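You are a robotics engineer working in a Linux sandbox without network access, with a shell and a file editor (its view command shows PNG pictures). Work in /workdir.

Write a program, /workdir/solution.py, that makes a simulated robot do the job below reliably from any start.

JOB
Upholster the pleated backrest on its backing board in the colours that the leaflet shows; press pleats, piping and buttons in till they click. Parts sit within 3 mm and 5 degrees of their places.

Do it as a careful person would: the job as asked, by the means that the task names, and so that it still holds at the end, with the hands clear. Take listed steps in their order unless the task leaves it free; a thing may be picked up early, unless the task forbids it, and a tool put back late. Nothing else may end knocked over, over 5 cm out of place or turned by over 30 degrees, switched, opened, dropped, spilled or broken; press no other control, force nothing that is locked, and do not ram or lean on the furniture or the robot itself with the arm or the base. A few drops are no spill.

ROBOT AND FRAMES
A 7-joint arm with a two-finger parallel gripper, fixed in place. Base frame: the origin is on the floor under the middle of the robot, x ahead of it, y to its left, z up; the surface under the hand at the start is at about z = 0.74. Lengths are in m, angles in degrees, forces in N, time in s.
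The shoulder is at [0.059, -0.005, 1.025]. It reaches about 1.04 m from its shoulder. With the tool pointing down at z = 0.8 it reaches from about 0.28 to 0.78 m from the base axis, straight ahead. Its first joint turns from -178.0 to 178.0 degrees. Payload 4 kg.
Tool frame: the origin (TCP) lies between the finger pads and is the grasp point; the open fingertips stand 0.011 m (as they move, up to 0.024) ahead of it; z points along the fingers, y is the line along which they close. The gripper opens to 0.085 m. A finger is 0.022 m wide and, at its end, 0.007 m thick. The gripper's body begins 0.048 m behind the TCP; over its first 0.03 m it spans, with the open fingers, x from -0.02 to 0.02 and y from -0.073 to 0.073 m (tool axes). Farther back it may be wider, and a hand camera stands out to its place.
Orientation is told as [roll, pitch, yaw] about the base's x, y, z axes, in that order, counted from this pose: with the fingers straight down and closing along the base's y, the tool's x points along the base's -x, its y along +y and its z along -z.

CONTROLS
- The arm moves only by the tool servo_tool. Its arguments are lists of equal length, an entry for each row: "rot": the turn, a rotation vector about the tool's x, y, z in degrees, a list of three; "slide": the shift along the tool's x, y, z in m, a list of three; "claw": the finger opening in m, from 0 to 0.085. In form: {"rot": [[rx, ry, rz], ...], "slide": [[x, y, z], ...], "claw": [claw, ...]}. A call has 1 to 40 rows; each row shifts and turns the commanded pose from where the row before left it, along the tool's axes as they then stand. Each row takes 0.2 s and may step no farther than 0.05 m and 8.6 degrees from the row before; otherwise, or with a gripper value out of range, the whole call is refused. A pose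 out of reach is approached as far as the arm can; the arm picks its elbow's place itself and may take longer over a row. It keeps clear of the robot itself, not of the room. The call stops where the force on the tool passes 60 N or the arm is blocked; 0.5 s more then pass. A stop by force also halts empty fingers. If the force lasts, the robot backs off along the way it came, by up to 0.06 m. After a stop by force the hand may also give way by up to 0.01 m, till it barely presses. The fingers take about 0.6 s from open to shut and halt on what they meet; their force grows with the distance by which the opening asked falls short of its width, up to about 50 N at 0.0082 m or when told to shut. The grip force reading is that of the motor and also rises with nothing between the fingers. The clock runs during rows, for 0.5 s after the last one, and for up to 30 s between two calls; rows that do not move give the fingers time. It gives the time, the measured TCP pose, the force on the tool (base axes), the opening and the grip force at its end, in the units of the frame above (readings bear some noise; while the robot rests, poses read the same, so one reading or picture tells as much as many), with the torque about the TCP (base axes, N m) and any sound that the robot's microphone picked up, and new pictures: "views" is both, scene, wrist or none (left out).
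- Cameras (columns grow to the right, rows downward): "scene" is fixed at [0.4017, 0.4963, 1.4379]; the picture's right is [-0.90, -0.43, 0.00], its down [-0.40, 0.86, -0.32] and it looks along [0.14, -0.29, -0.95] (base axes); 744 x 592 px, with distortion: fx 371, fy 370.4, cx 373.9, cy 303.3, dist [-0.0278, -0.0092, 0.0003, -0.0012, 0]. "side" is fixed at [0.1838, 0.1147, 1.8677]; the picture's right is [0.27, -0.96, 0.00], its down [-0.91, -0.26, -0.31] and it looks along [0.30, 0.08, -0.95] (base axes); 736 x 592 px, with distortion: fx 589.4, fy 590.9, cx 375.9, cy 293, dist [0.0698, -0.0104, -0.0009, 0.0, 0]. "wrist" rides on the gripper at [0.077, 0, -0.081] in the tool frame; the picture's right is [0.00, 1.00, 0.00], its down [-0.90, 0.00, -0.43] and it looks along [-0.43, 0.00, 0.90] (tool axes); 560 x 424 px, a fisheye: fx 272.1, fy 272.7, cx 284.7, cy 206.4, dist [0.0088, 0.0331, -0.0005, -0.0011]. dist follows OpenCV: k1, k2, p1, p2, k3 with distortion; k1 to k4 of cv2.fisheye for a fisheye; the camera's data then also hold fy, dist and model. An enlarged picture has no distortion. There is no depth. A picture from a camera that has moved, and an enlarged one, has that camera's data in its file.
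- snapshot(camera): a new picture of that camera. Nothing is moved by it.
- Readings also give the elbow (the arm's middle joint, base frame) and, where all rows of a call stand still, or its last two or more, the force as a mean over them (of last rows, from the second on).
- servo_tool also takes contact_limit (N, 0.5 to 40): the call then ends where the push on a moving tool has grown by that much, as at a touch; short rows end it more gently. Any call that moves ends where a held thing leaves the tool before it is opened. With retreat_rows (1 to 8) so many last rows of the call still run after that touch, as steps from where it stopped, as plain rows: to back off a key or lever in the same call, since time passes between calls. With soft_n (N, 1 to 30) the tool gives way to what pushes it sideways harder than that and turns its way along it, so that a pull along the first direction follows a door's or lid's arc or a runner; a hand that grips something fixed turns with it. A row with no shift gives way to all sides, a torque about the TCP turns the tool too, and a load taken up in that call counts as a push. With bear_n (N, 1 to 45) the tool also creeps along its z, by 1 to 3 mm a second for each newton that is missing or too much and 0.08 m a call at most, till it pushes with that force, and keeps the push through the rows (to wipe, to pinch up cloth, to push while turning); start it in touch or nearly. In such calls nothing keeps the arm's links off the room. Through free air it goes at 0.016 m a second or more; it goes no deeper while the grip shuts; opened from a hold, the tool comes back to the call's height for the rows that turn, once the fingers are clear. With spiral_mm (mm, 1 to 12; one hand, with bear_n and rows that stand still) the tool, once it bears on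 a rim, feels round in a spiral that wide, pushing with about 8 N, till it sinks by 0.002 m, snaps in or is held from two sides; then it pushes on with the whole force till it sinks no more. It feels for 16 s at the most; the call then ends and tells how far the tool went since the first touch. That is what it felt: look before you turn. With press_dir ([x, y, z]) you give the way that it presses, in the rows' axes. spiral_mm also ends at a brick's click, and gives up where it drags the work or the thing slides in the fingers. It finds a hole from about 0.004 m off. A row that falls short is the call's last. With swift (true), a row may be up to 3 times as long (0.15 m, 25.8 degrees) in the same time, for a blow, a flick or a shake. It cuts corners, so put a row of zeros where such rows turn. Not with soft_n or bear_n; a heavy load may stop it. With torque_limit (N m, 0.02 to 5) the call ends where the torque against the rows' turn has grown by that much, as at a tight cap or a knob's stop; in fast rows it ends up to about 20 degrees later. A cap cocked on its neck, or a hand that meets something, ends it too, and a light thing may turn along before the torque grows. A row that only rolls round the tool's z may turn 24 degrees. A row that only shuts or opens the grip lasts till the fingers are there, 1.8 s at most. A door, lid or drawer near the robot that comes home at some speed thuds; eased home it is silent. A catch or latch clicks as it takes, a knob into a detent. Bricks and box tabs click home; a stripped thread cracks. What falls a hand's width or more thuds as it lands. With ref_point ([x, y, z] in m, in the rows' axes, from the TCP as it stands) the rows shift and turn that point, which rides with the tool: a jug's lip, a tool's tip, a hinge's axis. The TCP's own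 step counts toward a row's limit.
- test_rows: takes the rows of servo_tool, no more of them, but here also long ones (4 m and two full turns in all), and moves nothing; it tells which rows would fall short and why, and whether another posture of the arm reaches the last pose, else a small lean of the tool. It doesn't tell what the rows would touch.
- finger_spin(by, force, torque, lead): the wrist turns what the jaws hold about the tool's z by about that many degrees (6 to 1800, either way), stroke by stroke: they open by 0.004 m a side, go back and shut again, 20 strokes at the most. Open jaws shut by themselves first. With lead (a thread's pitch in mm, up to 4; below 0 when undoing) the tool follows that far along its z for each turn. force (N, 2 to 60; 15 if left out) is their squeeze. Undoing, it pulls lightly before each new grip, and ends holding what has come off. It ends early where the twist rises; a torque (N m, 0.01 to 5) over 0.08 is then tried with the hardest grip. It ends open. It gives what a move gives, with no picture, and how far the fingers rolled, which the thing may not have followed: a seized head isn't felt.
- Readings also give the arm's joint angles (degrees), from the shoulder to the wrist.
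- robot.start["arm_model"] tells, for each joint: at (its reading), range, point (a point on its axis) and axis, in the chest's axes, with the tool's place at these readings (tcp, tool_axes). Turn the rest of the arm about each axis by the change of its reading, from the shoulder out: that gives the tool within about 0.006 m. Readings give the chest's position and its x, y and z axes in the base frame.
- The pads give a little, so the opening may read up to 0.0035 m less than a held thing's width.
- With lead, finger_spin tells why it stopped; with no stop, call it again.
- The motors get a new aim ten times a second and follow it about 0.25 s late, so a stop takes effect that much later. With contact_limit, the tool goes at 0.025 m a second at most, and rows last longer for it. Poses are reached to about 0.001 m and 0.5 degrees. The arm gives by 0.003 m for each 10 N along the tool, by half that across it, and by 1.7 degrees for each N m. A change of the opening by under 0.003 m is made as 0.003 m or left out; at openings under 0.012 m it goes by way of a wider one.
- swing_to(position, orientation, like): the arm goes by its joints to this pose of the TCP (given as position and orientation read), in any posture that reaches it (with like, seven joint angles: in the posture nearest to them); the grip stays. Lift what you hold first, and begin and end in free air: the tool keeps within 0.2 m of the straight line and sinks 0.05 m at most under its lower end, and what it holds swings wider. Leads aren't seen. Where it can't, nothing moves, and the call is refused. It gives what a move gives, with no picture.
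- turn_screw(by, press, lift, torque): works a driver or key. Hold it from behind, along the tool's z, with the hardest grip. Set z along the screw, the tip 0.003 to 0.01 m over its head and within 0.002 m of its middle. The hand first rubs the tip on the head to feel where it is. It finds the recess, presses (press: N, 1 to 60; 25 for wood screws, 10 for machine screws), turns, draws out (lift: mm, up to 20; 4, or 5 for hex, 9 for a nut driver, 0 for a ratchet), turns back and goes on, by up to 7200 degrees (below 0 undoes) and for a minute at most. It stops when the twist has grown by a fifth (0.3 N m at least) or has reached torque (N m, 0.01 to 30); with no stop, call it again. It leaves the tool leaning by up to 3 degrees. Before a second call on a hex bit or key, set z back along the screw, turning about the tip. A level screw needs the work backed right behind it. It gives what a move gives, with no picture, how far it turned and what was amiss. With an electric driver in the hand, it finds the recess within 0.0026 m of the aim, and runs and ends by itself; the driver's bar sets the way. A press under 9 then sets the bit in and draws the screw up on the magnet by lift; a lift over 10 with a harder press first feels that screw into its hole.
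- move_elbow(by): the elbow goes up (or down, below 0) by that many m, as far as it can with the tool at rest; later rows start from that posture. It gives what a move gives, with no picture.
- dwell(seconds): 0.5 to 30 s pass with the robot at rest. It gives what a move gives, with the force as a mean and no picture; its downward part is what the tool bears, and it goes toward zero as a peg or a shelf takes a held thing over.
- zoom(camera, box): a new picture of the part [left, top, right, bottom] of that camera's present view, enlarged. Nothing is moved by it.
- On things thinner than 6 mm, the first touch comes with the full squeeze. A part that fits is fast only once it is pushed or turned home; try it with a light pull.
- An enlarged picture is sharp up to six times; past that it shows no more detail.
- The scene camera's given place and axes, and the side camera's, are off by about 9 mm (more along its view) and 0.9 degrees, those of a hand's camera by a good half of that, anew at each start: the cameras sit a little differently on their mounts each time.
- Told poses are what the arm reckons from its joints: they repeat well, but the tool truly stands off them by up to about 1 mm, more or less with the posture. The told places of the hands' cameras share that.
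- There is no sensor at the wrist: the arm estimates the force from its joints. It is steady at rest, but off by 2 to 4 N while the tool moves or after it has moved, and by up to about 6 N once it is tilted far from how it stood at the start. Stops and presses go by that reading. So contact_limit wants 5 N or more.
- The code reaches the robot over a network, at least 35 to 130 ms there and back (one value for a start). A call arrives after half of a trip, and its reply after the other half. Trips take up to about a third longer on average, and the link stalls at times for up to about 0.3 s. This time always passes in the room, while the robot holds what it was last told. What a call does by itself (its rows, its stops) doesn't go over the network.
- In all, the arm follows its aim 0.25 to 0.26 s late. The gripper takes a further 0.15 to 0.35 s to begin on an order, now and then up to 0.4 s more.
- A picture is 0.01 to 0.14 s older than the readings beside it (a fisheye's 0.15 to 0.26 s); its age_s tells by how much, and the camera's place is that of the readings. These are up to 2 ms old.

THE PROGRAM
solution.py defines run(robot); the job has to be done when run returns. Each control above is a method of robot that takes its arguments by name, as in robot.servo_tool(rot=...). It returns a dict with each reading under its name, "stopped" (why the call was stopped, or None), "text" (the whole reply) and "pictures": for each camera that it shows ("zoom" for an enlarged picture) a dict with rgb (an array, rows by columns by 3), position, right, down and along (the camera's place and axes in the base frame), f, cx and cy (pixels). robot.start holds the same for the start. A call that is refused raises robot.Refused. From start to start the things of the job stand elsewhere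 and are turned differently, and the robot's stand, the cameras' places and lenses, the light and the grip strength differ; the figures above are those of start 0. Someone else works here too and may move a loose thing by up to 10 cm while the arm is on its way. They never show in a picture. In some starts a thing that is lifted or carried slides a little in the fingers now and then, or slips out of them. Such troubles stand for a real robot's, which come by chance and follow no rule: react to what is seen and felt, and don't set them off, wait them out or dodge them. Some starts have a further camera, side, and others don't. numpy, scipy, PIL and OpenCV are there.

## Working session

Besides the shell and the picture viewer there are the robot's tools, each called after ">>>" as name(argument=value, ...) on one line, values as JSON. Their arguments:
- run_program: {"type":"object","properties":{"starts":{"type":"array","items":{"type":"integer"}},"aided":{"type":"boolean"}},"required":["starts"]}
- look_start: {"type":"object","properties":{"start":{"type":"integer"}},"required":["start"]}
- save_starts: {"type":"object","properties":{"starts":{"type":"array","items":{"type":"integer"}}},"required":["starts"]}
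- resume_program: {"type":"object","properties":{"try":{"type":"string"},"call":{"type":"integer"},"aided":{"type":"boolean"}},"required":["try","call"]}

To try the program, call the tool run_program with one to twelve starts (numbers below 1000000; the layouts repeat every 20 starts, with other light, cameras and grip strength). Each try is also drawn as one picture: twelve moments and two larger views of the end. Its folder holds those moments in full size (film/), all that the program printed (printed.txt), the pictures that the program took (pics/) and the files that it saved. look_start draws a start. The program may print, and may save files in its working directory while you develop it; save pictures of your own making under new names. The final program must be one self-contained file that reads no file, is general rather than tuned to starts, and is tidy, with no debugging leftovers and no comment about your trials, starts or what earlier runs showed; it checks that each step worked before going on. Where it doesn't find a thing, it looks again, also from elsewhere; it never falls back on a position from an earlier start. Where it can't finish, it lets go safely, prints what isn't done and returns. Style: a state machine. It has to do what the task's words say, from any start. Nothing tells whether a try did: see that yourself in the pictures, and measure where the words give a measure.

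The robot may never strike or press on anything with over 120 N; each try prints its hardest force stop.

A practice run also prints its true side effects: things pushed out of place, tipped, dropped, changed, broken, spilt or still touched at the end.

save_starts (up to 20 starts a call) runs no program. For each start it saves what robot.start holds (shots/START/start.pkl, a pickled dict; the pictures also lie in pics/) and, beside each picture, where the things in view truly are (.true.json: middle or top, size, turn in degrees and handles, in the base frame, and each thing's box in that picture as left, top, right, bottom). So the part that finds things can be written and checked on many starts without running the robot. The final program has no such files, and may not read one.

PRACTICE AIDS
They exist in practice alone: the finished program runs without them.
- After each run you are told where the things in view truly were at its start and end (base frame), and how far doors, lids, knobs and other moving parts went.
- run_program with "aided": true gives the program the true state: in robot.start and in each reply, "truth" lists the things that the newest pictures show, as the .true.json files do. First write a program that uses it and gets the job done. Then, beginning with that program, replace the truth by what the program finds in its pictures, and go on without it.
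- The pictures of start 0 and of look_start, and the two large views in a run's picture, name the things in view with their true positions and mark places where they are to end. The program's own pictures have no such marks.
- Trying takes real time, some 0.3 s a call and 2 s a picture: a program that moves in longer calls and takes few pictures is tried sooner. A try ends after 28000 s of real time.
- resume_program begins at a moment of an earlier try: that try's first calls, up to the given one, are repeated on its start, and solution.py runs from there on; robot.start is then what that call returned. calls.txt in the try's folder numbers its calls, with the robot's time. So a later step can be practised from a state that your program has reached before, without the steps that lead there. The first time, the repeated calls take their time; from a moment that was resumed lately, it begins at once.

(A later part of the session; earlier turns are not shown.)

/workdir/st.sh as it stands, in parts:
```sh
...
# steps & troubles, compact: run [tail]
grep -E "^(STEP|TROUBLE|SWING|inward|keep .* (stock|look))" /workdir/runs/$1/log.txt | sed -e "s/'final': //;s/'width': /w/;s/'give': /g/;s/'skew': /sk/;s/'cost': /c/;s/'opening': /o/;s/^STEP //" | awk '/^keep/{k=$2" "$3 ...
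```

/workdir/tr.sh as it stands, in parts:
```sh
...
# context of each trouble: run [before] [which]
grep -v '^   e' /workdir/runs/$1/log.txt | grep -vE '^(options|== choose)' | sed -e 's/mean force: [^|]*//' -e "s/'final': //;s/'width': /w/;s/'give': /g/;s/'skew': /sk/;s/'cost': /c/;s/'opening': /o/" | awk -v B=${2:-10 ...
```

```bash
cd /workdir && grep -vE '^(   e|options|== choose|holes|in hand|stock)' runs/032_start44/log.txt | awk '/^== survey/{s=1} /^keep .* stock/{s=0} !s' | awk '/^== look/{s=1} /^keep .* look/{s=0} !s' | sed -e 's/mean force: [^|]*//;s/F\[[^]]*\] //' -e "s/'final': //;s/'width': /w/;s/'give': /g/;s/'skew': /sk/;s/'cost': /c/;s/'opening': /o/" | cut -c1-150 | head -120
```

```text
   > t811.4 [0.588, -0.2506, 0.9864] [0.0, 12.5, -179.9] gap 0.0852 q[-17, 33, 20, 75, -20, 64, 40] 
keep 1 stock 832.9
STEP 1 park bolster [0.49, -0.367, 0.76] {w0.042, g0.003, np.False_, sk0, c0.0, o0.056} [0.0, 0.0, -1.0]
keep 2 look 850.2
refit bolster [0.622, 0.303, -0.032] up [-0.003, -0.004, -1.0] z 0.76 [[37.8712, 0.9919], [47.9034, 0.9887]]
STEP 1 park bolster [0.491, -0.366, 0.76] {w0.042, g0.003, np.False_, sk0, c0.0002, o0.056} [0.0, 0.0, -1.0]
== grip
   > t852.7 [0.4911, -0.3663, 0.8115] [0.1, 0.2, -1.0] gap 0.056 q[-28, 49, 23, 79, -20, 56, -126] 
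   > t854.1 [0.4915, -0.3664, 0.7948] [0.1, 0.2, -1.0] gap 0.056 q[-28, 51, 22, 79, -21, 54, -125] 
   > t856.1 [0.4911, -0.3664, 0.7949] [-0.1, 0.0, -1.0] gap 0.042 q[-28, 50, 22, 80, -21, 54, -125] 
   > t858.0 [0.4912, -0.3663, 0.851] [-0.1, 0.0, -1.0] gap 0.042 q[-28, 46, 23, 77, -18, 61, -127] 
keep 3 hand 858.0
== park
   > t862.6 [0.4429, -0.3219, 0.8367] [66.2, 0.1, -30.5] gap 0.042 q[-65, 68, 6, 67, -51, 99, -123] 
   > t866.1 [0.4433, -0.3211, 0.7834] [66.1, 0.0, -30.5] gap 0.042 q[-64, 74, 6, 65, -52, 96, -120] stopped in row 12: touch'
   > t867.7 [0.4437, -0.3209, 0.7844] [66.3, -0.1, -30.5] gap 0.0484 q[-64, 74, 6, 65, -52, 96, -120] 
   > t868.9 [0.4218, -0.3569, 0.8011] [66.3, 0.1, -30.6] gap 0.0484 q[-68, 75, 6, 58, -50, 102, -123] 
STEP 1 park bolster [0.459, -0.294, 0.765] {w0.04, g0.0035, np.False_, sk0, c0.0156, o0.054} [0.071, 0.119, -0.99]
keep 4 look 877.8
refit bolster [1.9, -0.4, -5.2] up [0.0, -0.0, 1.0] z 0.76 [[-11.6005, 0.0671], [-11.6692, 0.0259]]
TROUBLE a bolster is no longer where it was
== recover
   > t879.7 [0.4533, -0.3028, 0.8595] [7.8, 0.0, -31.1] gap 0.0852 q[-35, 37, 12, 91, -18, 56, -156] 
keep 5 stock 914.7
STEP 1 place bolster [0.253, 0.285, 0.76] {w0.05, g0.005, True, sk0, c0.56, o0.064} [-0.002, -0.259, -0.966]
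keep 6 look 936.0
refit bolster [-8.6, 0.2, -0.1] up [-0.001, -0.008, 1.0] z 0.7599 [[-14.7, 0.0], [-14.8423, 0.0342]]
TROUBLE a bolster is no longer where it was
== recover
   > t937.9 [0.2537, 0.3327, 0.8608] [-0.1, -15.1, -90.5] gap 0.0852 q[68, 33, 5, 101, 4, 60, 23] 
keep 7 stock 969.0
STEP 1 park bolster [0.473, -0.268, 0.76] {w0.042, g0.003, np.False_, sk0, c0.0, o0.056} [0.0, 0.0, -1.0]
keep 8 look 986.8
refit bolster [-0.367, -0.399, 0.019] up [-0.001, 0.001, -1.0] z 0.76 [[39.9338, 0.9205], [47.814, 0.9875]]
STEP 1 park bolster [0.473, -0.269, 0.76] {w0.042, g0.003, np.False_, sk0, c0.0, o0.056} [0.0, 0.0, -1.0]
== grip
   > t989.0 [0.4733, -0.2688, 0.8117] [-0.1, 0.0, 152.8] gap 0.0564 q[-26, 41, 12, 95, -11, 45, 16] 
   > t990.4 [0.4733, -0.2691, 0.7955] [-0.1, 0.0, 152.8] gap 0.0564 q[-26, 42, 12, 96, -12, 43, 16] 
   > t992.2 [0.4733, -0.269, 0.7958] [-0.1, 0.0, 152.8] gap 0.042 q[-26, 42, 12, 96, -12, 43, 16] 
   > t994.0 [0.4734, -0.2686, 0.8506] [-0.1, 0.0, 152.8] gap 0.042 q[-25, 37, 13, 94, -10, 51, 14] 
keep 9 hand 994.0
== park
   > t997.7 [0.4218, -0.3033, 0.8479] [-57.4, 0.4, 152.8] gap 0.0316 q[-70, 60, -8, 75, -36, 86, 53] stopped in row 10: the held thing left the tool; 
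TROUBLE the hand was stopped on its way: stopped in row 10: the held thing left the tool; the commanded pose is now the measured one
== recover
   > t999.2 [0.4219, -0.3033, 0.8479] [-57.4, 0.3, 152.8] gap 0.0396 q[-70, 60, -8, 75, -36, 86, 53] 
   > t1000.0 [0.4217, -0.303, 0.8598] [-57.4, 0.3, 152.8] gap 0.0396 q[-70, 59, -8, 75, -36, 87, 52] 
keep 10 stock 1025.8
STEP 1 park bolster [0.439, -0.282, 0.76] {w0.042, g0.003, np.False_, sk0, c0.0293, o0.056} [0.0, 0.0, -1.0]
keep 11 look 1043.0
refit bolster [0.009, -0.315, -0.024] up [-0.0, 0.003, -1.0] z 0.7599 [[39.984, 0.9295], [49.158, 0.9968]]
STEP 1 park bolster [0.439, -0.282, 0.76] {w0.042, g0.003, np.False_, sk0, c0.0278, o0.056} [0.0, 0.0, -1.0]
== grip
   > t1045.3 [0.4382, -0.2825, 0.8118] [0.1, -0.1, 165.8] gap 0.056 q[-42, 39, -8, 99, 8, 42, 16] 
   > t1046.8 [0.4387, -0.2821, 0.795] [0.1, -0.1, 165.8] gap 0.056 q[-42, 41, -8, 100, 8, 40, 16] 
   > t1048.6 [0.4382, -0.2824, 0.7952] [0.0, -0.1, 166.1] gap 0.042 q[-42, 41, -8, 100, 8, 40, 16] 
   > t1050.4 [0.4387, -0.282, 0.85] [0.0, -0.1, 166.1] gap 0.042 q[-43, 35, -9, 97, 7, 48, 17] 
keep 12 hand 1050.4
== park
   > t1055.0 [0.475, -0.2897, 0.8379] [-64.7, -0.1, 165.9] gap 0.042 q[-68, 76, -28, 51, -21, 99, 40] 
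   > t1056.2 [0.475, -0.2897, 0.8383] [-64.7, -0.1, 165.9] gap 0.042 q[-66, 75, -22, 52, -26, 100, 43] 
   > t1059.2 [0.4748, -0.29, 0.7819] [-64.9, 0.0, 165.9] gap 0.042 q[-66, 81, -21, 49, -24, 98, 46] 
   > t1060.5 [0.4747, -0.2896, 0.7808] [-64.9, 0.0, 165.9] gap 0.0484 q[-66, 81, -21, 49, -24, 98, 46] 
   > t1061.7 [0.465, -0.3297, 0.8005] [-64.8, 0.0, 165.9] gap 0.0484 q[-66, 83, -21, 38, -24, 107, 44] 
STEP 1 park bolster [0.483, -0.258, 0.765] {w0.04, g0.0035, np.False_, sk0, c0.0203, o0.054} [0.034, 0.135, -0.99]
keep 13 look 1075.1
refit bolster [-0.1, 1.7, 0.1] up [0.002, 0.959, -0.282] z 0.7653 [[39.9907, 0.9652], [2.0695, 0.389]]
STEP 1 park bolster [0.483, -0.256, 0.765] {w0.04, g0.0035, np.False_, sk0, c0.0292, o0.054} [-0.067, -0.267, -0.961]
== grip
   > t1081.7 [0.4844, -0.2516, 0.825] [16.0, 0.0, 166.0] gap 0.0544 q[-33, 40, -19, 98, 39, 49, -23] 
   > t1084.1 [0.4848, -0.2518, 0.7826] [15.9, 0.0, 166.0] gap 0.0544 q[-31, 45, -16, 99, 42, 43, -26] 
   > t1085.9 [0.4848, -0.2517, 0.7839] [16.1, 0.1, 166.0] gap 0.0416 q[-31, 44, -16, 100, 42, 43, -27] 
   > t1087.8 [0.4841, -0.2515, 0.838] [16.1, 0.1, 165.9] gap 0.0408 q[-33, 39, -18, 98, 37, 50, -21] 
keep 14 hand 1087.8
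== park
   > t1093.3 [0.4645, -0.296, 0.8301] [-57.0, 0.1, 165.3] gap 0.0408 q[-75, 76, -46, 57, -2, 90, 31] 
   > t1095.8 [0.4645, -0.2959, 0.8301] [-57.0, 0.1, 165.4] gap 0.0408 q[-75, 76, -45, 57, -3, 90, 32] 
   > t1098.7 [0.4645, -0.2961, 0.7788] [-57.1, 0.1, 165.3] gap 0.0408 q[-74, 80, -43, 56, -2, 88, 35] 
   > t1100.0 [0.4644, -0.2961, 0.778] [-57.2, 0.0, 165.3] gap 0.0472 q[-74, 80, -43, 56, -2, 88, 35] 
   > t1101.2 [0.4548, -0.3321, 0.8029] [-57.2, 0.1, 165.4] gap 0.0472 q[-74, 81, -43, 47, -2, 96, 35] 
STEP 1 place bolster [0.467, -0.282, 0.76] {w0.05, g0.005, True, sk0, c0.569, o0.064} [-0.251, 0.063, -0.966]
keep 15 look 1107.8
refit bolster [-3.6, -16.6, 0.1] up [0.003, -0.001, 1.0] z 0.7601 [[24.0475, 0.9999], [28.4699, 0.9689]]
STEP 1 place bolster [0.463, -0.299, 0.76] {w0.05, g0.005, True, sk0, c0.0608, o0.064} [0.0, 0.0, -1.0]
== grip
   > t1111.1 [0.4632, -0.2993, 0.8096] [0.1, 0.0, 164.8] gap 0.064 q[-48, 43, -18, 93, 17, 47, 7] 
   > t1112.8 [0.4634, -0.2991, 0.7866] [0.0, -0.1, 164.8] gap 0.064 q[-47, 45, -18, 94, 18, 44, 7] 
   > t1114.5 [0.4636, -0.2992, 0.7869] [0.1, 0.0, 164.8] gap 0.05 q[-47, 45, -18, 94, 18, 44, 7] 
   > t1115.8 [0.4632, -0.2988, 0.8322] [0.1, 0.1, 164.8] gap 0.0396 q[-48, 41, -19, 92, 16, 50, 8] stopped in row 5: the held thing left the tool; the
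TROUBLE the bolster slipped out of the fingers
== recover
   > t1117.3 [0.4631, -0.2986, 0.8317] [0.1, 0.0, 164.8] gap 0.048 q[-48, 41, -19, 92, 16, 50, 8] 
   > t1118.5 [0.4632, -0.2987, 0.8605] [0.1, 0.1, 164.8] gap 0.048 q[-49, 39, -19, 90, 15, 54, 9] 
keep 16 stock 1144.6
STEP 1 place bolster [0.464, -0.298, 0.76] {w0.05, g0.005, True, sk0, c0.5974, o0.064} [-0.251, 0.063, -0.966]
keep 17 look 1162.5
refit bolster [-0.995, -1.002, 0.053] up [0.003, -0.0, 1.0] z 0.7601 [[23.4, 1.0], [31.2, 1.0]]
STEP 1 place bolster [0.463, -0.299, 0.76] {w0.05, g0.005, True, sk0, c0.6007, o0.064} [-0.251, 0.064, -0.966]
== grip
   > t1165.6 [0.4944, -0.3064, 0.8121] [-0.1, -14.7, 165.9] gap 0.064 q[-34, 54, -4, 68, 8, 73, 15] 
   > t1167.3 [0.4939, -0.3065, 0.7878] [-0.1, -14.8, 165.9] gap 0.064 q[-34, 56, -4, 69, 8, 70, 14] 
   > t1169.1 [0.4939, -0.3065, 0.788] [-0.2, -15.0, 166.0] gap 0.05 q[-34, 56, -4, 69, 8, 70, 14] 
   > t1170.9 [0.4939, -0.3069, 0.8432] [-0.2, -14.9, 166.0] gap 0.05 q[-34, 51, -4, 66, 7, 77, 15] 
keep 18 hand 1170.9
== carry
   > t1174.8 [0.3979, -0.0512, 0.8418] [0.3, -15.0, 90.1] gap 0.05 q[-18, 26, 5, 120, -24, 43, -49] 
keep 19 hand 1174.8
== insert
   > t1177.9 [0.3968, -0.0514, 0.8032] [0.7, -15.2, 89.9] gap 0.05 q[-19, 32, 3, 121, -26, 36, -45] stopped in row 8: touch'
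   > t1179.1 [0.3969, -0.0511, 0.803] [0.9, -15.2, 89.9] gap 0.054 q[-19, 32, 3, 121, -26, 37, -46] 
   > t1180.6 [0.3976, -0.051, 0.849] [0.6, -15.2, 89.9] gap 0.054 q[-17, 26, 5, 119, -23, 44, -50] 
== press
   > t1182.4 [0.3983, -0.1493, 0.8343] [0.1, -0.2, 89.9] gap 0.0 q[-13, 27, 15, 118, -11, 36, -54] 
   > t1184.3 [0.3973, -0.1491, 0.8158] [0.1, -0.2, 89.9] gap 0.0 q[-14, 29, 14, 120, -13, 33, -53] stopped in row 6: touch'
   > t1186.0 [0.3974, -0.1492, 0.8157] [0.0, -0.1, 89.9] gap 0.0 q[-14, 29, 14, 120, -13, 32, -53] 
pressed bolster 0.0832 -0.0168 False
   > t1187.0 [0.3973, -0.1493, 0.8533] [0.0, -0.1, 89.9] gap 0.0 q[-12, 24, 16, 118, -10, 39, -55] 
   > t1189.5 [0.3969, 0.1112, 0.833] [0.1, 0.0, 89.9] gap 0.0 q[29, 26, 15, 121, -12, 34, -96] 
   > t1191.3 [0.3971, 0.1105, 0.8157] [0.1, 0.0, 89.8] gap 0.0 q[28, 28, 14, 122, -13, 31, -95] stopped in row 6: touch'
   > t1193.0 [0.3972, 0.1106, 0.8156] [0.0, 0.0, 89.9] gap 0.0 q[28, 28, 14, 122, -13, 31, -95] 
```

```bash
cd /workdir; ls; wc -l src/*.py
```

```text
ba0.py
bak
build.py
cstat.py
dev.py
devtools.py
exp_button.py
kin.py
lg.sh
lib0.py
lib1.py
lib2.py
mock.py
montage.py
pics
resume.py
runs
shots
solution.py
src
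st.sh
start0
sub.py
t1.py
t10.py
t11.py
t12.py
t13.py
t14.py
t15.py
t16.py
t17.py
t18.py
t19.py
t2.py
t20.py
t21.py
t22.py
t23.py
t24.py
t25.py
t26.py
t27.py
t28.py
t29.py
t3.py
t30.py
t31.py
t32.py
t33.py
t34.py
t35.py
t36.py
t37.py
t4.py
t5.py
t6.py
t7.py
t8.py
t9.py
tr.sh
v
x1.py
x2.py
x3.py
x4.py
x_survey.py
   110 src/a_geometry.py
   245 src/b_arm.py
   124 src/c_view.py
   103 src/d_board.py
   181 src/e_things.py
   163 src/f_find.py
   163 src/g_relief.py
   148 src/h_pilot.py
   408 src/i_plan.py
   122 src/j_look.py
   414 src/k_job.py
  2181 total
```

```bash
cd /workdir; cat src/e_things.py src/f_find.py
```

```text
# ---------------------------------------------------------------------------------------------
# The things on the bench.  A part's z axis is its upright as it sits on the board; a long
# part's x axis runs along it; a button's origin is the middle of its head's rim.
# ---------------------------------------------------------------------------------------------

class Piece:
    """A convex piece of one colour."""

    def __init__(self, colour, points):
        self.colour, self.points = colour, np.reshape(points, (-1, 3))
        self.low, self.high = self.points.min(0), self.points.max(0)


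def block(colour, size, centre=(0, 0, 0), rounding=0.0):
    octant = np.array([unit(step) for step in itertools.product(range(5), repeat=3) if sum(step) == 4])
    corner = np.array(size) / 2 - rounding + rounding * (octant if rounding else octant[:1])
    return Piece(colour, [corner * signs + centre for signs in itertools.product((-1, 1), repeat=3)])


def lathe(colour, *rings):
    angles = np.radians(np.arange(0, 360, 12))
    return Piece(colour, [[[radius * np.cos(a), radius * np.sin(a), z] for a in angles] for radius, z in rings])


@functools.lru_cache(None)
def shape_of(kind, colour):
    if kind == "pleat":
        return [block(colour, (0.14, 0.046, 0.03), (0, 0, 0.003), 0.011), block("dark", (0.132, 0.038, 0.006), (0, 0, -0.015))]
    if kind == "bolster":
        return [block(colour, (0.3, 0.05, 0.034), (0, 0, 0.003), 0.011), block("dark", (0.292, 0.042, 0.006), (0, 0, -0.017))]
    if kind == "strip":
        return [block(colour, (0.134, 0.013, 0.013), (0, 0, 0.01), 0.004), block("grey", (0.134, 0.008, 0.02), (0, 0, -0.0065))]
    if kind == "button":
        return [lathe(colour, (0.011, -0.004), (0.011, 0.003), (0.0085, 0.006), (0.004, 0.0077)),
                lathe("white", (0.003, -0.004), (0.003, -0.049), (0.0015, -0.052))]
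    if kind == "holder":
        return [block(colour, (0.124, 0.068, 0.05))]
    if kind == "rack":
        return [block(colour, (0.328, 0.068, 0.006))] + [
            block(None, (0.14, 0.0145, 0.005), (x, y, 0.0055)) for x in (-0.086, 0.086) for y in (-0.022, 0.022)]
    if kind == "leaflet":
        return [Piece(colour, skin([[[[x, y, z] for x in xs] for y in (-0.214, 0.214)]
                                    for z, xs in ((0, (0, 0.34)), (0.29, (0.165, 0.175)))], 0.03))]
    return [block(colour, (*2 * BOARD_HALF, 0.012), (0, 0, -0.006)), block(None, (0.14, 0.26, 0.005), (0, 0, 0.0025))] + [
        block(None, (0.008, 0.008, 0.006), (x, y, 0.003)) for x in (-0.098, 0.098) for y in (-0.13, 0.13)] + [
        block(None, (0.036, 0.022, 0.018), (x, y, -0.003)) for x in (-0.088, 0.088) for y in (-0.165, 0.165)]


class Thing:
    def __init__(self, kind, colour, frame):
        self.kind, self.colour, self.frame = kind, colour, frame
        self.pieces = shape_of(kind, colour)
        self.half = (self.pieces[0].high - self.pieces[0].low) / 2
        self.points = np.concatenate([skin(grid(*zip(piece.low, piece.high)), 0.012) for piece in self.pieces])

    def at(self, frame):
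        moved = copy.copy(self)
        moved.frame = frame
        return moved

    def clouds(self):
        return [apply(self.frame, piece.points) for piece in self.pieces]

    def toppled(self):
        """Whether it is a pleat or bolster that lies on its side or on its face."""
        return self.kind in ("pleat", "bolster") and self.frame[2, 2] < 0.75

    def upturned(self):
        return self.toppled() and self.frame[2, 2] < -0.75

    def faces(self):
        """(colour, cloud) of the pieces that show from above, the one in front first."""
        faces = [(piece.colour, cloud) for piece, cloud in zip(self.pieces, self.clouds())
                 if piece.colour and (piece.colour != "dark" or self.toppled())]
        return faces[::-1] if self.upturned() else faces

    def heights(self):
        """The heights of its lowest and its highest point."""
        z = np.concatenate(self.clouds())[:, 2]
        return z.min(), z.max()

    def resting_on(self, level):
        return self.at(raised(self.frame, level - self.heights()[0]))

    def spans(self, point, margin):
        """Whether the point lies over or under the main piece, or within the margin of that."""
        rim = cv2.convexHull(np.float32(self.clouds()[0][:, :2]))
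        return cv2.pointPolygonTest(rim, (float(point[0]), float(point[1])), True) > -margin

    def like(self, other):
        return (self.kind, self.colour) == (other.kind, other.colour)

    @property
    def centre(self):
        return self.frame[:3, 3]


def outlines(view, thing, count=48):
    """For each coloured piece: its colour, points on its outline in this view, and their outward directions."""
    eye = view.camera[:3, 3]
    screen = inverse(frame_from(eye, view.camera[:3, 0], thing.centre - eye))
    result, front = [], None
    for colour, cloud in thing.faces():
        seen = apply(screen, cloud)
        if seen[:, 2].min() < 0.005:
            continue
        flat = np.float32(seen[:, :2] / seen[:, 2:])
        ring = cv2.convexHull(flat, returnPoints=False).ravel()
        ring = np.r_[ring, ring[0]]
        length = np.r_[0, np.cumsum(np.linalg.norm(np.diff(cloud[ring], axis=0), axis=1) ** 0.8)]
        marks = (np.arange(count) + 0.5) / count * length[-1]
        points = np.column_stack([np.interp(marks, length, axis) for axis in cloud[ring].T])
        along = np.diff(cloud[ring], axis=0)[np.searchsorted(length, marks) - 1]
        outward = np.cross(along, points - eye)
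        outward /= np.linalg.norm(outward, axis=1, keepdims=True) + 1e-12
        if front is None:
            front, shown = flat[ring], np.ones(count, bool)
        else:
            seen = apply(screen, points)
            shown = np.array([cv2.pointPolygonTest(front, (float(x / z), float(y / z)), True) * z < -0.001
                              for x, y, z in seen])
        result.append((colour, points[shown], outward[shown]))
    return result


def drops(profiles):
    """By how much each row falls from three samples to the next three."""
    total = np.pad(np.cumsum(profiles, 1), ((0, 0), (1, 0)))
    return (2 * total[:, 3:-3] - total[:, :-6] - total[:, 6:]) / 3


def find_edges(view, thing, reach):
    """Rows of: an outline point, its outward direction, how far out the picture's edge lies, that
    edge's clarity from 0 to 1, and a pixel's size there."""
    rows = [np.zeros((0, 9))]
    for colour, points, outward in outlines(view, thing):
        pixel = np.linalg.norm(points - view.camera[:3, 3], axis=1) / view.focal[0]
        if len(points):
            width = max(0.001, 1.6 * pixel.mean(), reach / 5)
            half = int(np.ceil(3 * reach / width)) + 1
            steps = (np.arange(-half - 3, half + 3) + 0.5) * width / 3
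            across = points[:, None] + outward[:, None] * steps[:, None]
            drop = drops(view.sample(view.layers[colour], across))
            if "light" in view.layers:
                drop = np.maximum(drop, np.tanh(np.abs(drops(view.sample(view.layers["light"], across)))))
            sight = view.sample(view.layers["sight"], across)
            drop *= ndimage.minimum_filter1d(sight, 8, 1)[:, 3:-2] > 0.9
            offsets = np.arange(-half, half + 1) * width / 3
            best = np.argmax((drop * np.exp(-0.7 * (offsets / reach) ** 2))[:, 1:-1], 1) + 1
            before, peak, after = (drop[np.arange(len(best)), best + k] for k in (-1, 0, 1))
            fine = np.clip((after - before) / (2 * np.maximum(2 * peak - before - after, 0.02)), -1, 1)
            found = np.column_stack([points, outward, offsets[best] + fine * width / 3, np.clip(peak, 0, 1), pixel])
            rows.append(found[sight[:, half:half + 6].min(1) > 0.9])
    return np.concatenate(rows)


def support(view, thing):
    """For each outline point in sight, from 0 to 1, how well the picture bears it out."""
    offset, clarity, pixel = find_edges(view, thing, 0.003)[:, 6:].T
    return ramp(clarity, 0.15, 0.5) * ramp(np.abs(offset) / (0.0008 + pixel), 1.6, 0.8)


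def fit(views, thing, spread, axes=np.eye(3), reach=0.01):
    """The thing moved so that its outline lies on the edges in these views.  spread tells how far
    it may plausibly be off, along (mm) and about (degrees) the three given axes."""
    spread = np.r_[np.array(spread[:3]) / 1000, np.radians(spread[3:])]
    anchor, step, fitted = pose(thing.centre, axes), np.zeros(6), thing
    for within in np.maximum(reach * np.array([1, 1, 0.6, 0.35, 0.2, 0.1, 0.1]), 0.002):
        edges = np.concatenate([find_edges(view, fitted, within) for view in views])
        points, outward, (offset, clarity, pixel) = edges[:, :3], edges[:, 3:6], edges[:, 6:].T
        slopes = np.hstack([outward @ axes, np.cross(points - fitted.centre, outward) @ axes])
        change = np.zeros(6)
        for tolerance in (within, within / 2, within / 4):
            weight = clarity ** 2 / (0.0005 + pixel) ** 2 / (1 + ((offset - slopes @ change) / (tolerance + pixel / 2)) ** 2) ** 2
            change = np.linalg.solve(slopes.T * weight @ slopes + np.diag(spread ** -2),
                                     slopes.T * weight @ offset - step / spread ** 2)
        step += change
        fitted = thing.at(anchor @ nudge(step) @ inverse(anchor) @ thing.frame)
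    return fitted


# ---------------------------------------------------------------------------------------------
# Finding things in pictures taken from above
# ---------------------------------------------------------------------------------------------

KIT = [("holder", "wood", 1), ("rack", "wood", 1), ("bolster", "white", 2), ("pleat", "white", 2), ("pleat", "teal", 2),
       ("pleat", "blue", 1), ("strip", "red", 4), ("button", "blue", 6)]
SEEN_AS = {"holder": (0.124, 0.068, 0.048), "rack": (0.324, 0.068, 0.006), "bolster": (0.3, 0.05, 0.028),
           "pleat": (0.14, 0.046, 0.026), "strip": (0.134, 0.013, 0.015), "button": (0.018, 0.016, 0.013)}
BENCH_X, BENCH_Y = (-0.32, 0.36), (-0.75, 0.7)
PLEAT_TOP, HOLDER_TOP, BOLSTER_TOP = 0.788, 0.790, 0.792


def slant(view, point):
    return angle_between(view.camera[:3, 3] - point, Z)


def views_of(views, point, most=3):
    """The views that show this point best."""
    showing = [view for view in views if view.sample(view.layers["sight"], point[None, None])[0, 0] > 0.5
               and slant(view, point) < 50]
    return sorted(showing, key=lambda view: slant(view, point))[:most]


def on_level(view, point, z):
    """Where the line of sight through point meets the height z."""
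    eye = view.camera[:3, 3]
    return eye + (point - eye) * (z - eye[2]) / (point[2] - eye[2])


def patches(view, board, kind, colour, hidden):
    """Places where this view shows a patch of the kind's size and colour: (score, level frame), best first."""
    length, width, height = SEEN_AS[kind]
    cell = 0.002 if width < 0.02 else 0.004
    under = apply(inverse(board), view.camera[:3, 3])
    xs = np.arange(max(BENCH_X[0], under[0] - 0.32), min(BENCH_X[1], under[0] + 0.32), cell)
    ys = np.arange(max(BENCH_Y[0], under[1] - 0.32), min(BENCH_Y[1], under[1] + 0.32), cell)
    points = plane(board, xs, ys, TABLE_Z + height - BOARD_Z)
    sight = view.sample(view.layers["sight"] * (1 - hidden), points)
    fill = view.sample(view.layers[colour], points) * sight
    half = int((length / 2 + 0.02) / cell)
    around = grid(*[np.arange(-half, half + 1) * cell] * 2)
    step = 90 if kind == "button" else 4 if width / length < 0.25 else 7.5
    scores = []
    for yaw in np.arange(0, 180, step):
        beyond = (np.abs(around @ turn(Z, yaw)[:2, :2]) - [length / 2, width / 2])
        core, near = np.float32(beyond.max(-1) < -0.001), beyond.max(-1) < 0.014
        ends, sides = np.float32(near & (beyond[..., 0] > 0.006)), np.float32(near & (beyond[..., 1] > 0.006))
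        kernel = core / core.sum() - 0.6 * sides / sides.sum() - 0.3 * ends / ends.sum()
        scores.append(cv2.filter2D(fill, -1, kernel) + 0.3 * cv2.filter2D(1 - sight, -1, core / core.sum()))
    score, yaws = np.max(scores, 0), np.argmax(scores, 0) * step
    peaks = np.argwhere((score > 0.45) & (score == ndimage.maximum_filter(score, int(max(0.9 * width, 0.014) / cell))))
    found = [(score[i, j], shift(points[i, j]) @ pose(axes=board[:3, :3]) @ turn(Z, yaws[i, j])) for i, j in peaks]
    return sorted(found, key=lambda patch: -patch[0])[:12]


def shank_headings(views, head):
    """The two likeliest headings of a white shank that lies from this head."""
    angles = np.radians(np.arange(0, 360, 4))
    along = np.column_stack([np.cos(angles), np.sin(angles), 0 * angles])
    spokes = head + along[:, None] * np.arange(0.013, 0.048, 0.002)[:, None]
    aside = 0.006 * np.cross(Z, along)[:, None]
    ridge = sum(np.maximum(0, view.sample(view.layers["white"], spokes) - np.minimum(
        *[view.sample(view.layers["white"], spokes + side * aside) for side in (-1, 1)])).mean(1)
        + np.maximum(0, view.sample(view.layers["white"], spokes) - np.maximum(
            *[view.sample(view.layers["white"], spokes + side * aside) for side in (-1, 1)])).mean(1) for view in views)
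    peaks = np.flatnonzero(ridge == ndimage.maximum_filter1d(ridge, 9, mode="wrap"))
    return np.degrees(angles[sorted(peaks, key=lambda k: -ridge[k])[:2]])


def attitudes(kind, views, centre):
    """The ways in which a thing of this kind may rest, as turns from its upright."""
    if kind == "button":
        return [turn(Z, yaw) @ turn(Y, -81) for yaw in shank_headings(views, centre)]
    return [turn(X, roll) for roll in {"strip": (0, 84, -84), "holder": (0,), "rack": (0,)}.get(kind, (0, 84, -84, 180))]


def levels_on(thing):
    return {round(cloud[:, 2].max(), 3) for cloud in thing.clouds()[:2 if thing.colour == "wood" else 1]}


def guesses(view, views, kind, colour, patch, bench):
    """The things that a patch may be, resting on the table or on what is known to lie there."""
    height = SEEN_AS[kind][2]
    levels = {TABLE_Z} | {level for thing in bench.things() if thing.kind != "leaflet" for level in levels_on(thing)
                          if thing.spans(on_level(view, patch[:3, 3], level + height), 0.004)}
    for level in [TABLE_Z] if colour == "wood" else levels:
        centre = on_level(view, patch[:3, 3], level + height)
        if level == TABLE_Z and any(stand.kind == "rack" and stand.spans(centre, -0.003) for stand in bench.stands):
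            continue
        for attitude in attitudes(kind, views, centre):
            thing = Thing(kind, colour, shift(centre) @ (np.eye(4) if kind == "button" else pose(axes=patch[:3, :3])) @ attitude)
            thing = thing.resting_on(level)
            seen = thing.clouds()[0].mean(0)
            yield thing.at(shift(on_level(view, centre, seen[2]) - seen) @ thing.frame)
        if kind == "button" and level > PLEAT_TOP:
            yield Thing(kind, colour, shift(on_level(view, centre, level + 0.005)))


def level_axes(thing):
    return frame_from(thing.centre, thing.frame[:3, 0] + 1e-3 * thing.frame[:3, 2], Z)[:3, :3]


def slide_fit(views, thing, reach=0.008):
    """The thing fitted to the views at much the same height and lean."""
    lying = thing.kind == "button" and thing.frame[2, 2] < 0.9
    return fit(views, thing, (10, 10, 0.3, 0.5, 0.5, 10 if lying else 5), level_axes(thing), reach)


def evidence(views, thing):
    """How many outline points speak for the thing, less those against it; and the share in its best view."""
    marks = [support(view, thing) for view in views]
    return sum((mark - 0.35).sum() for mark in marks), max((mark.sum() / max(len(mark), 30) for mark in marks), default=0)


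def best_fit(views, guesses):
    """The guess that fits best, allowed to lean or to lie higher where the views clearly say so."""
    thing = max((slide_fit(views, guess) for guess in guesses),
                key=lambda thing: evidence(views, thing)[0] - 500 * thing.centre[2])
    if len(views) > 1 and thing.colour != "wood":
        spread = (6, 6, 5, 15, 15, 15) if thing.kind == "button" else (10, 10, 5, 12, 4, 5)
        leaning = fit(views, thing, spread, level_axes(thing), 0.006)
        if evidence(views, leaning)[0] > 1.1 * evidence(views, thing)[0] + 3:
            return leaning
    return thing


def own_share(view, thing, others):
    """How much of the thing's front piece shows its colour in this view and is not one of the others."""
    colour, cloud = thing.faces()[0]
    area = view.cover([cloud], 0) * view.layers["sight"]
    free = 1 - view.cover([other.clouds()[0] for other in others], 0)
    return (area * free * view.layers[colour]).sum() / (area.sum() + 20)


def find_things(views, bench, kind, colour, upturned=False):
    """The things of this kind and colour that the views show besides the known ones, clearest first.
    Upturned ones are looked for by their dark base plates."""
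    same = [thing for thing in bench.things() if thing.colour == colour or thing.kind == "leaflet" or thing.toppled()]
    candidates = []
    for view in views:
        hidden = view.cover([thing.clouds()[0] for thing in same], 1)
        candidates += [(score - slant(view, patch[:3, 3]) / 100, view, patch)
                       for score, patch in patches(view, bench.frame, kind, "dark" if upturned else colour, hidden)
                       if not upturned or bench.edge_room(patch[:3, 3]) > 0]
    found = []
    for _, view, patch in sorted(candidates, key=lambda candidate: -candidate[0]):
        taken = view.cover([thing.clouds()[0] for thing in same + [thing for share, thing in found if share > 0.7]], 1)
        showing = views_of(views, patch[:3, 3])
        if not showing or slant(view, patch[:3, 3]) > 45 or view.sample(taken, patch[None, None, :3, 3])[0, 0] > 0.5:
            continue
        thing = best_fit(showing, guesses(view, showing, kind, colour, patch, bench))
        share = evidence(showing, thing)[1]
        if share > 0.42:
            found.append((share, thing))
    things = []
    for share, thing in sorted(found, key=lambda pair: -pair[0]):
        shares = [own_share(view, thing, things + same) for view in views_of(views, thing.centre)]
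        if max(shares, default=0) > 0.55:
            thing.share = share
            things.append(thing)
    return things
```

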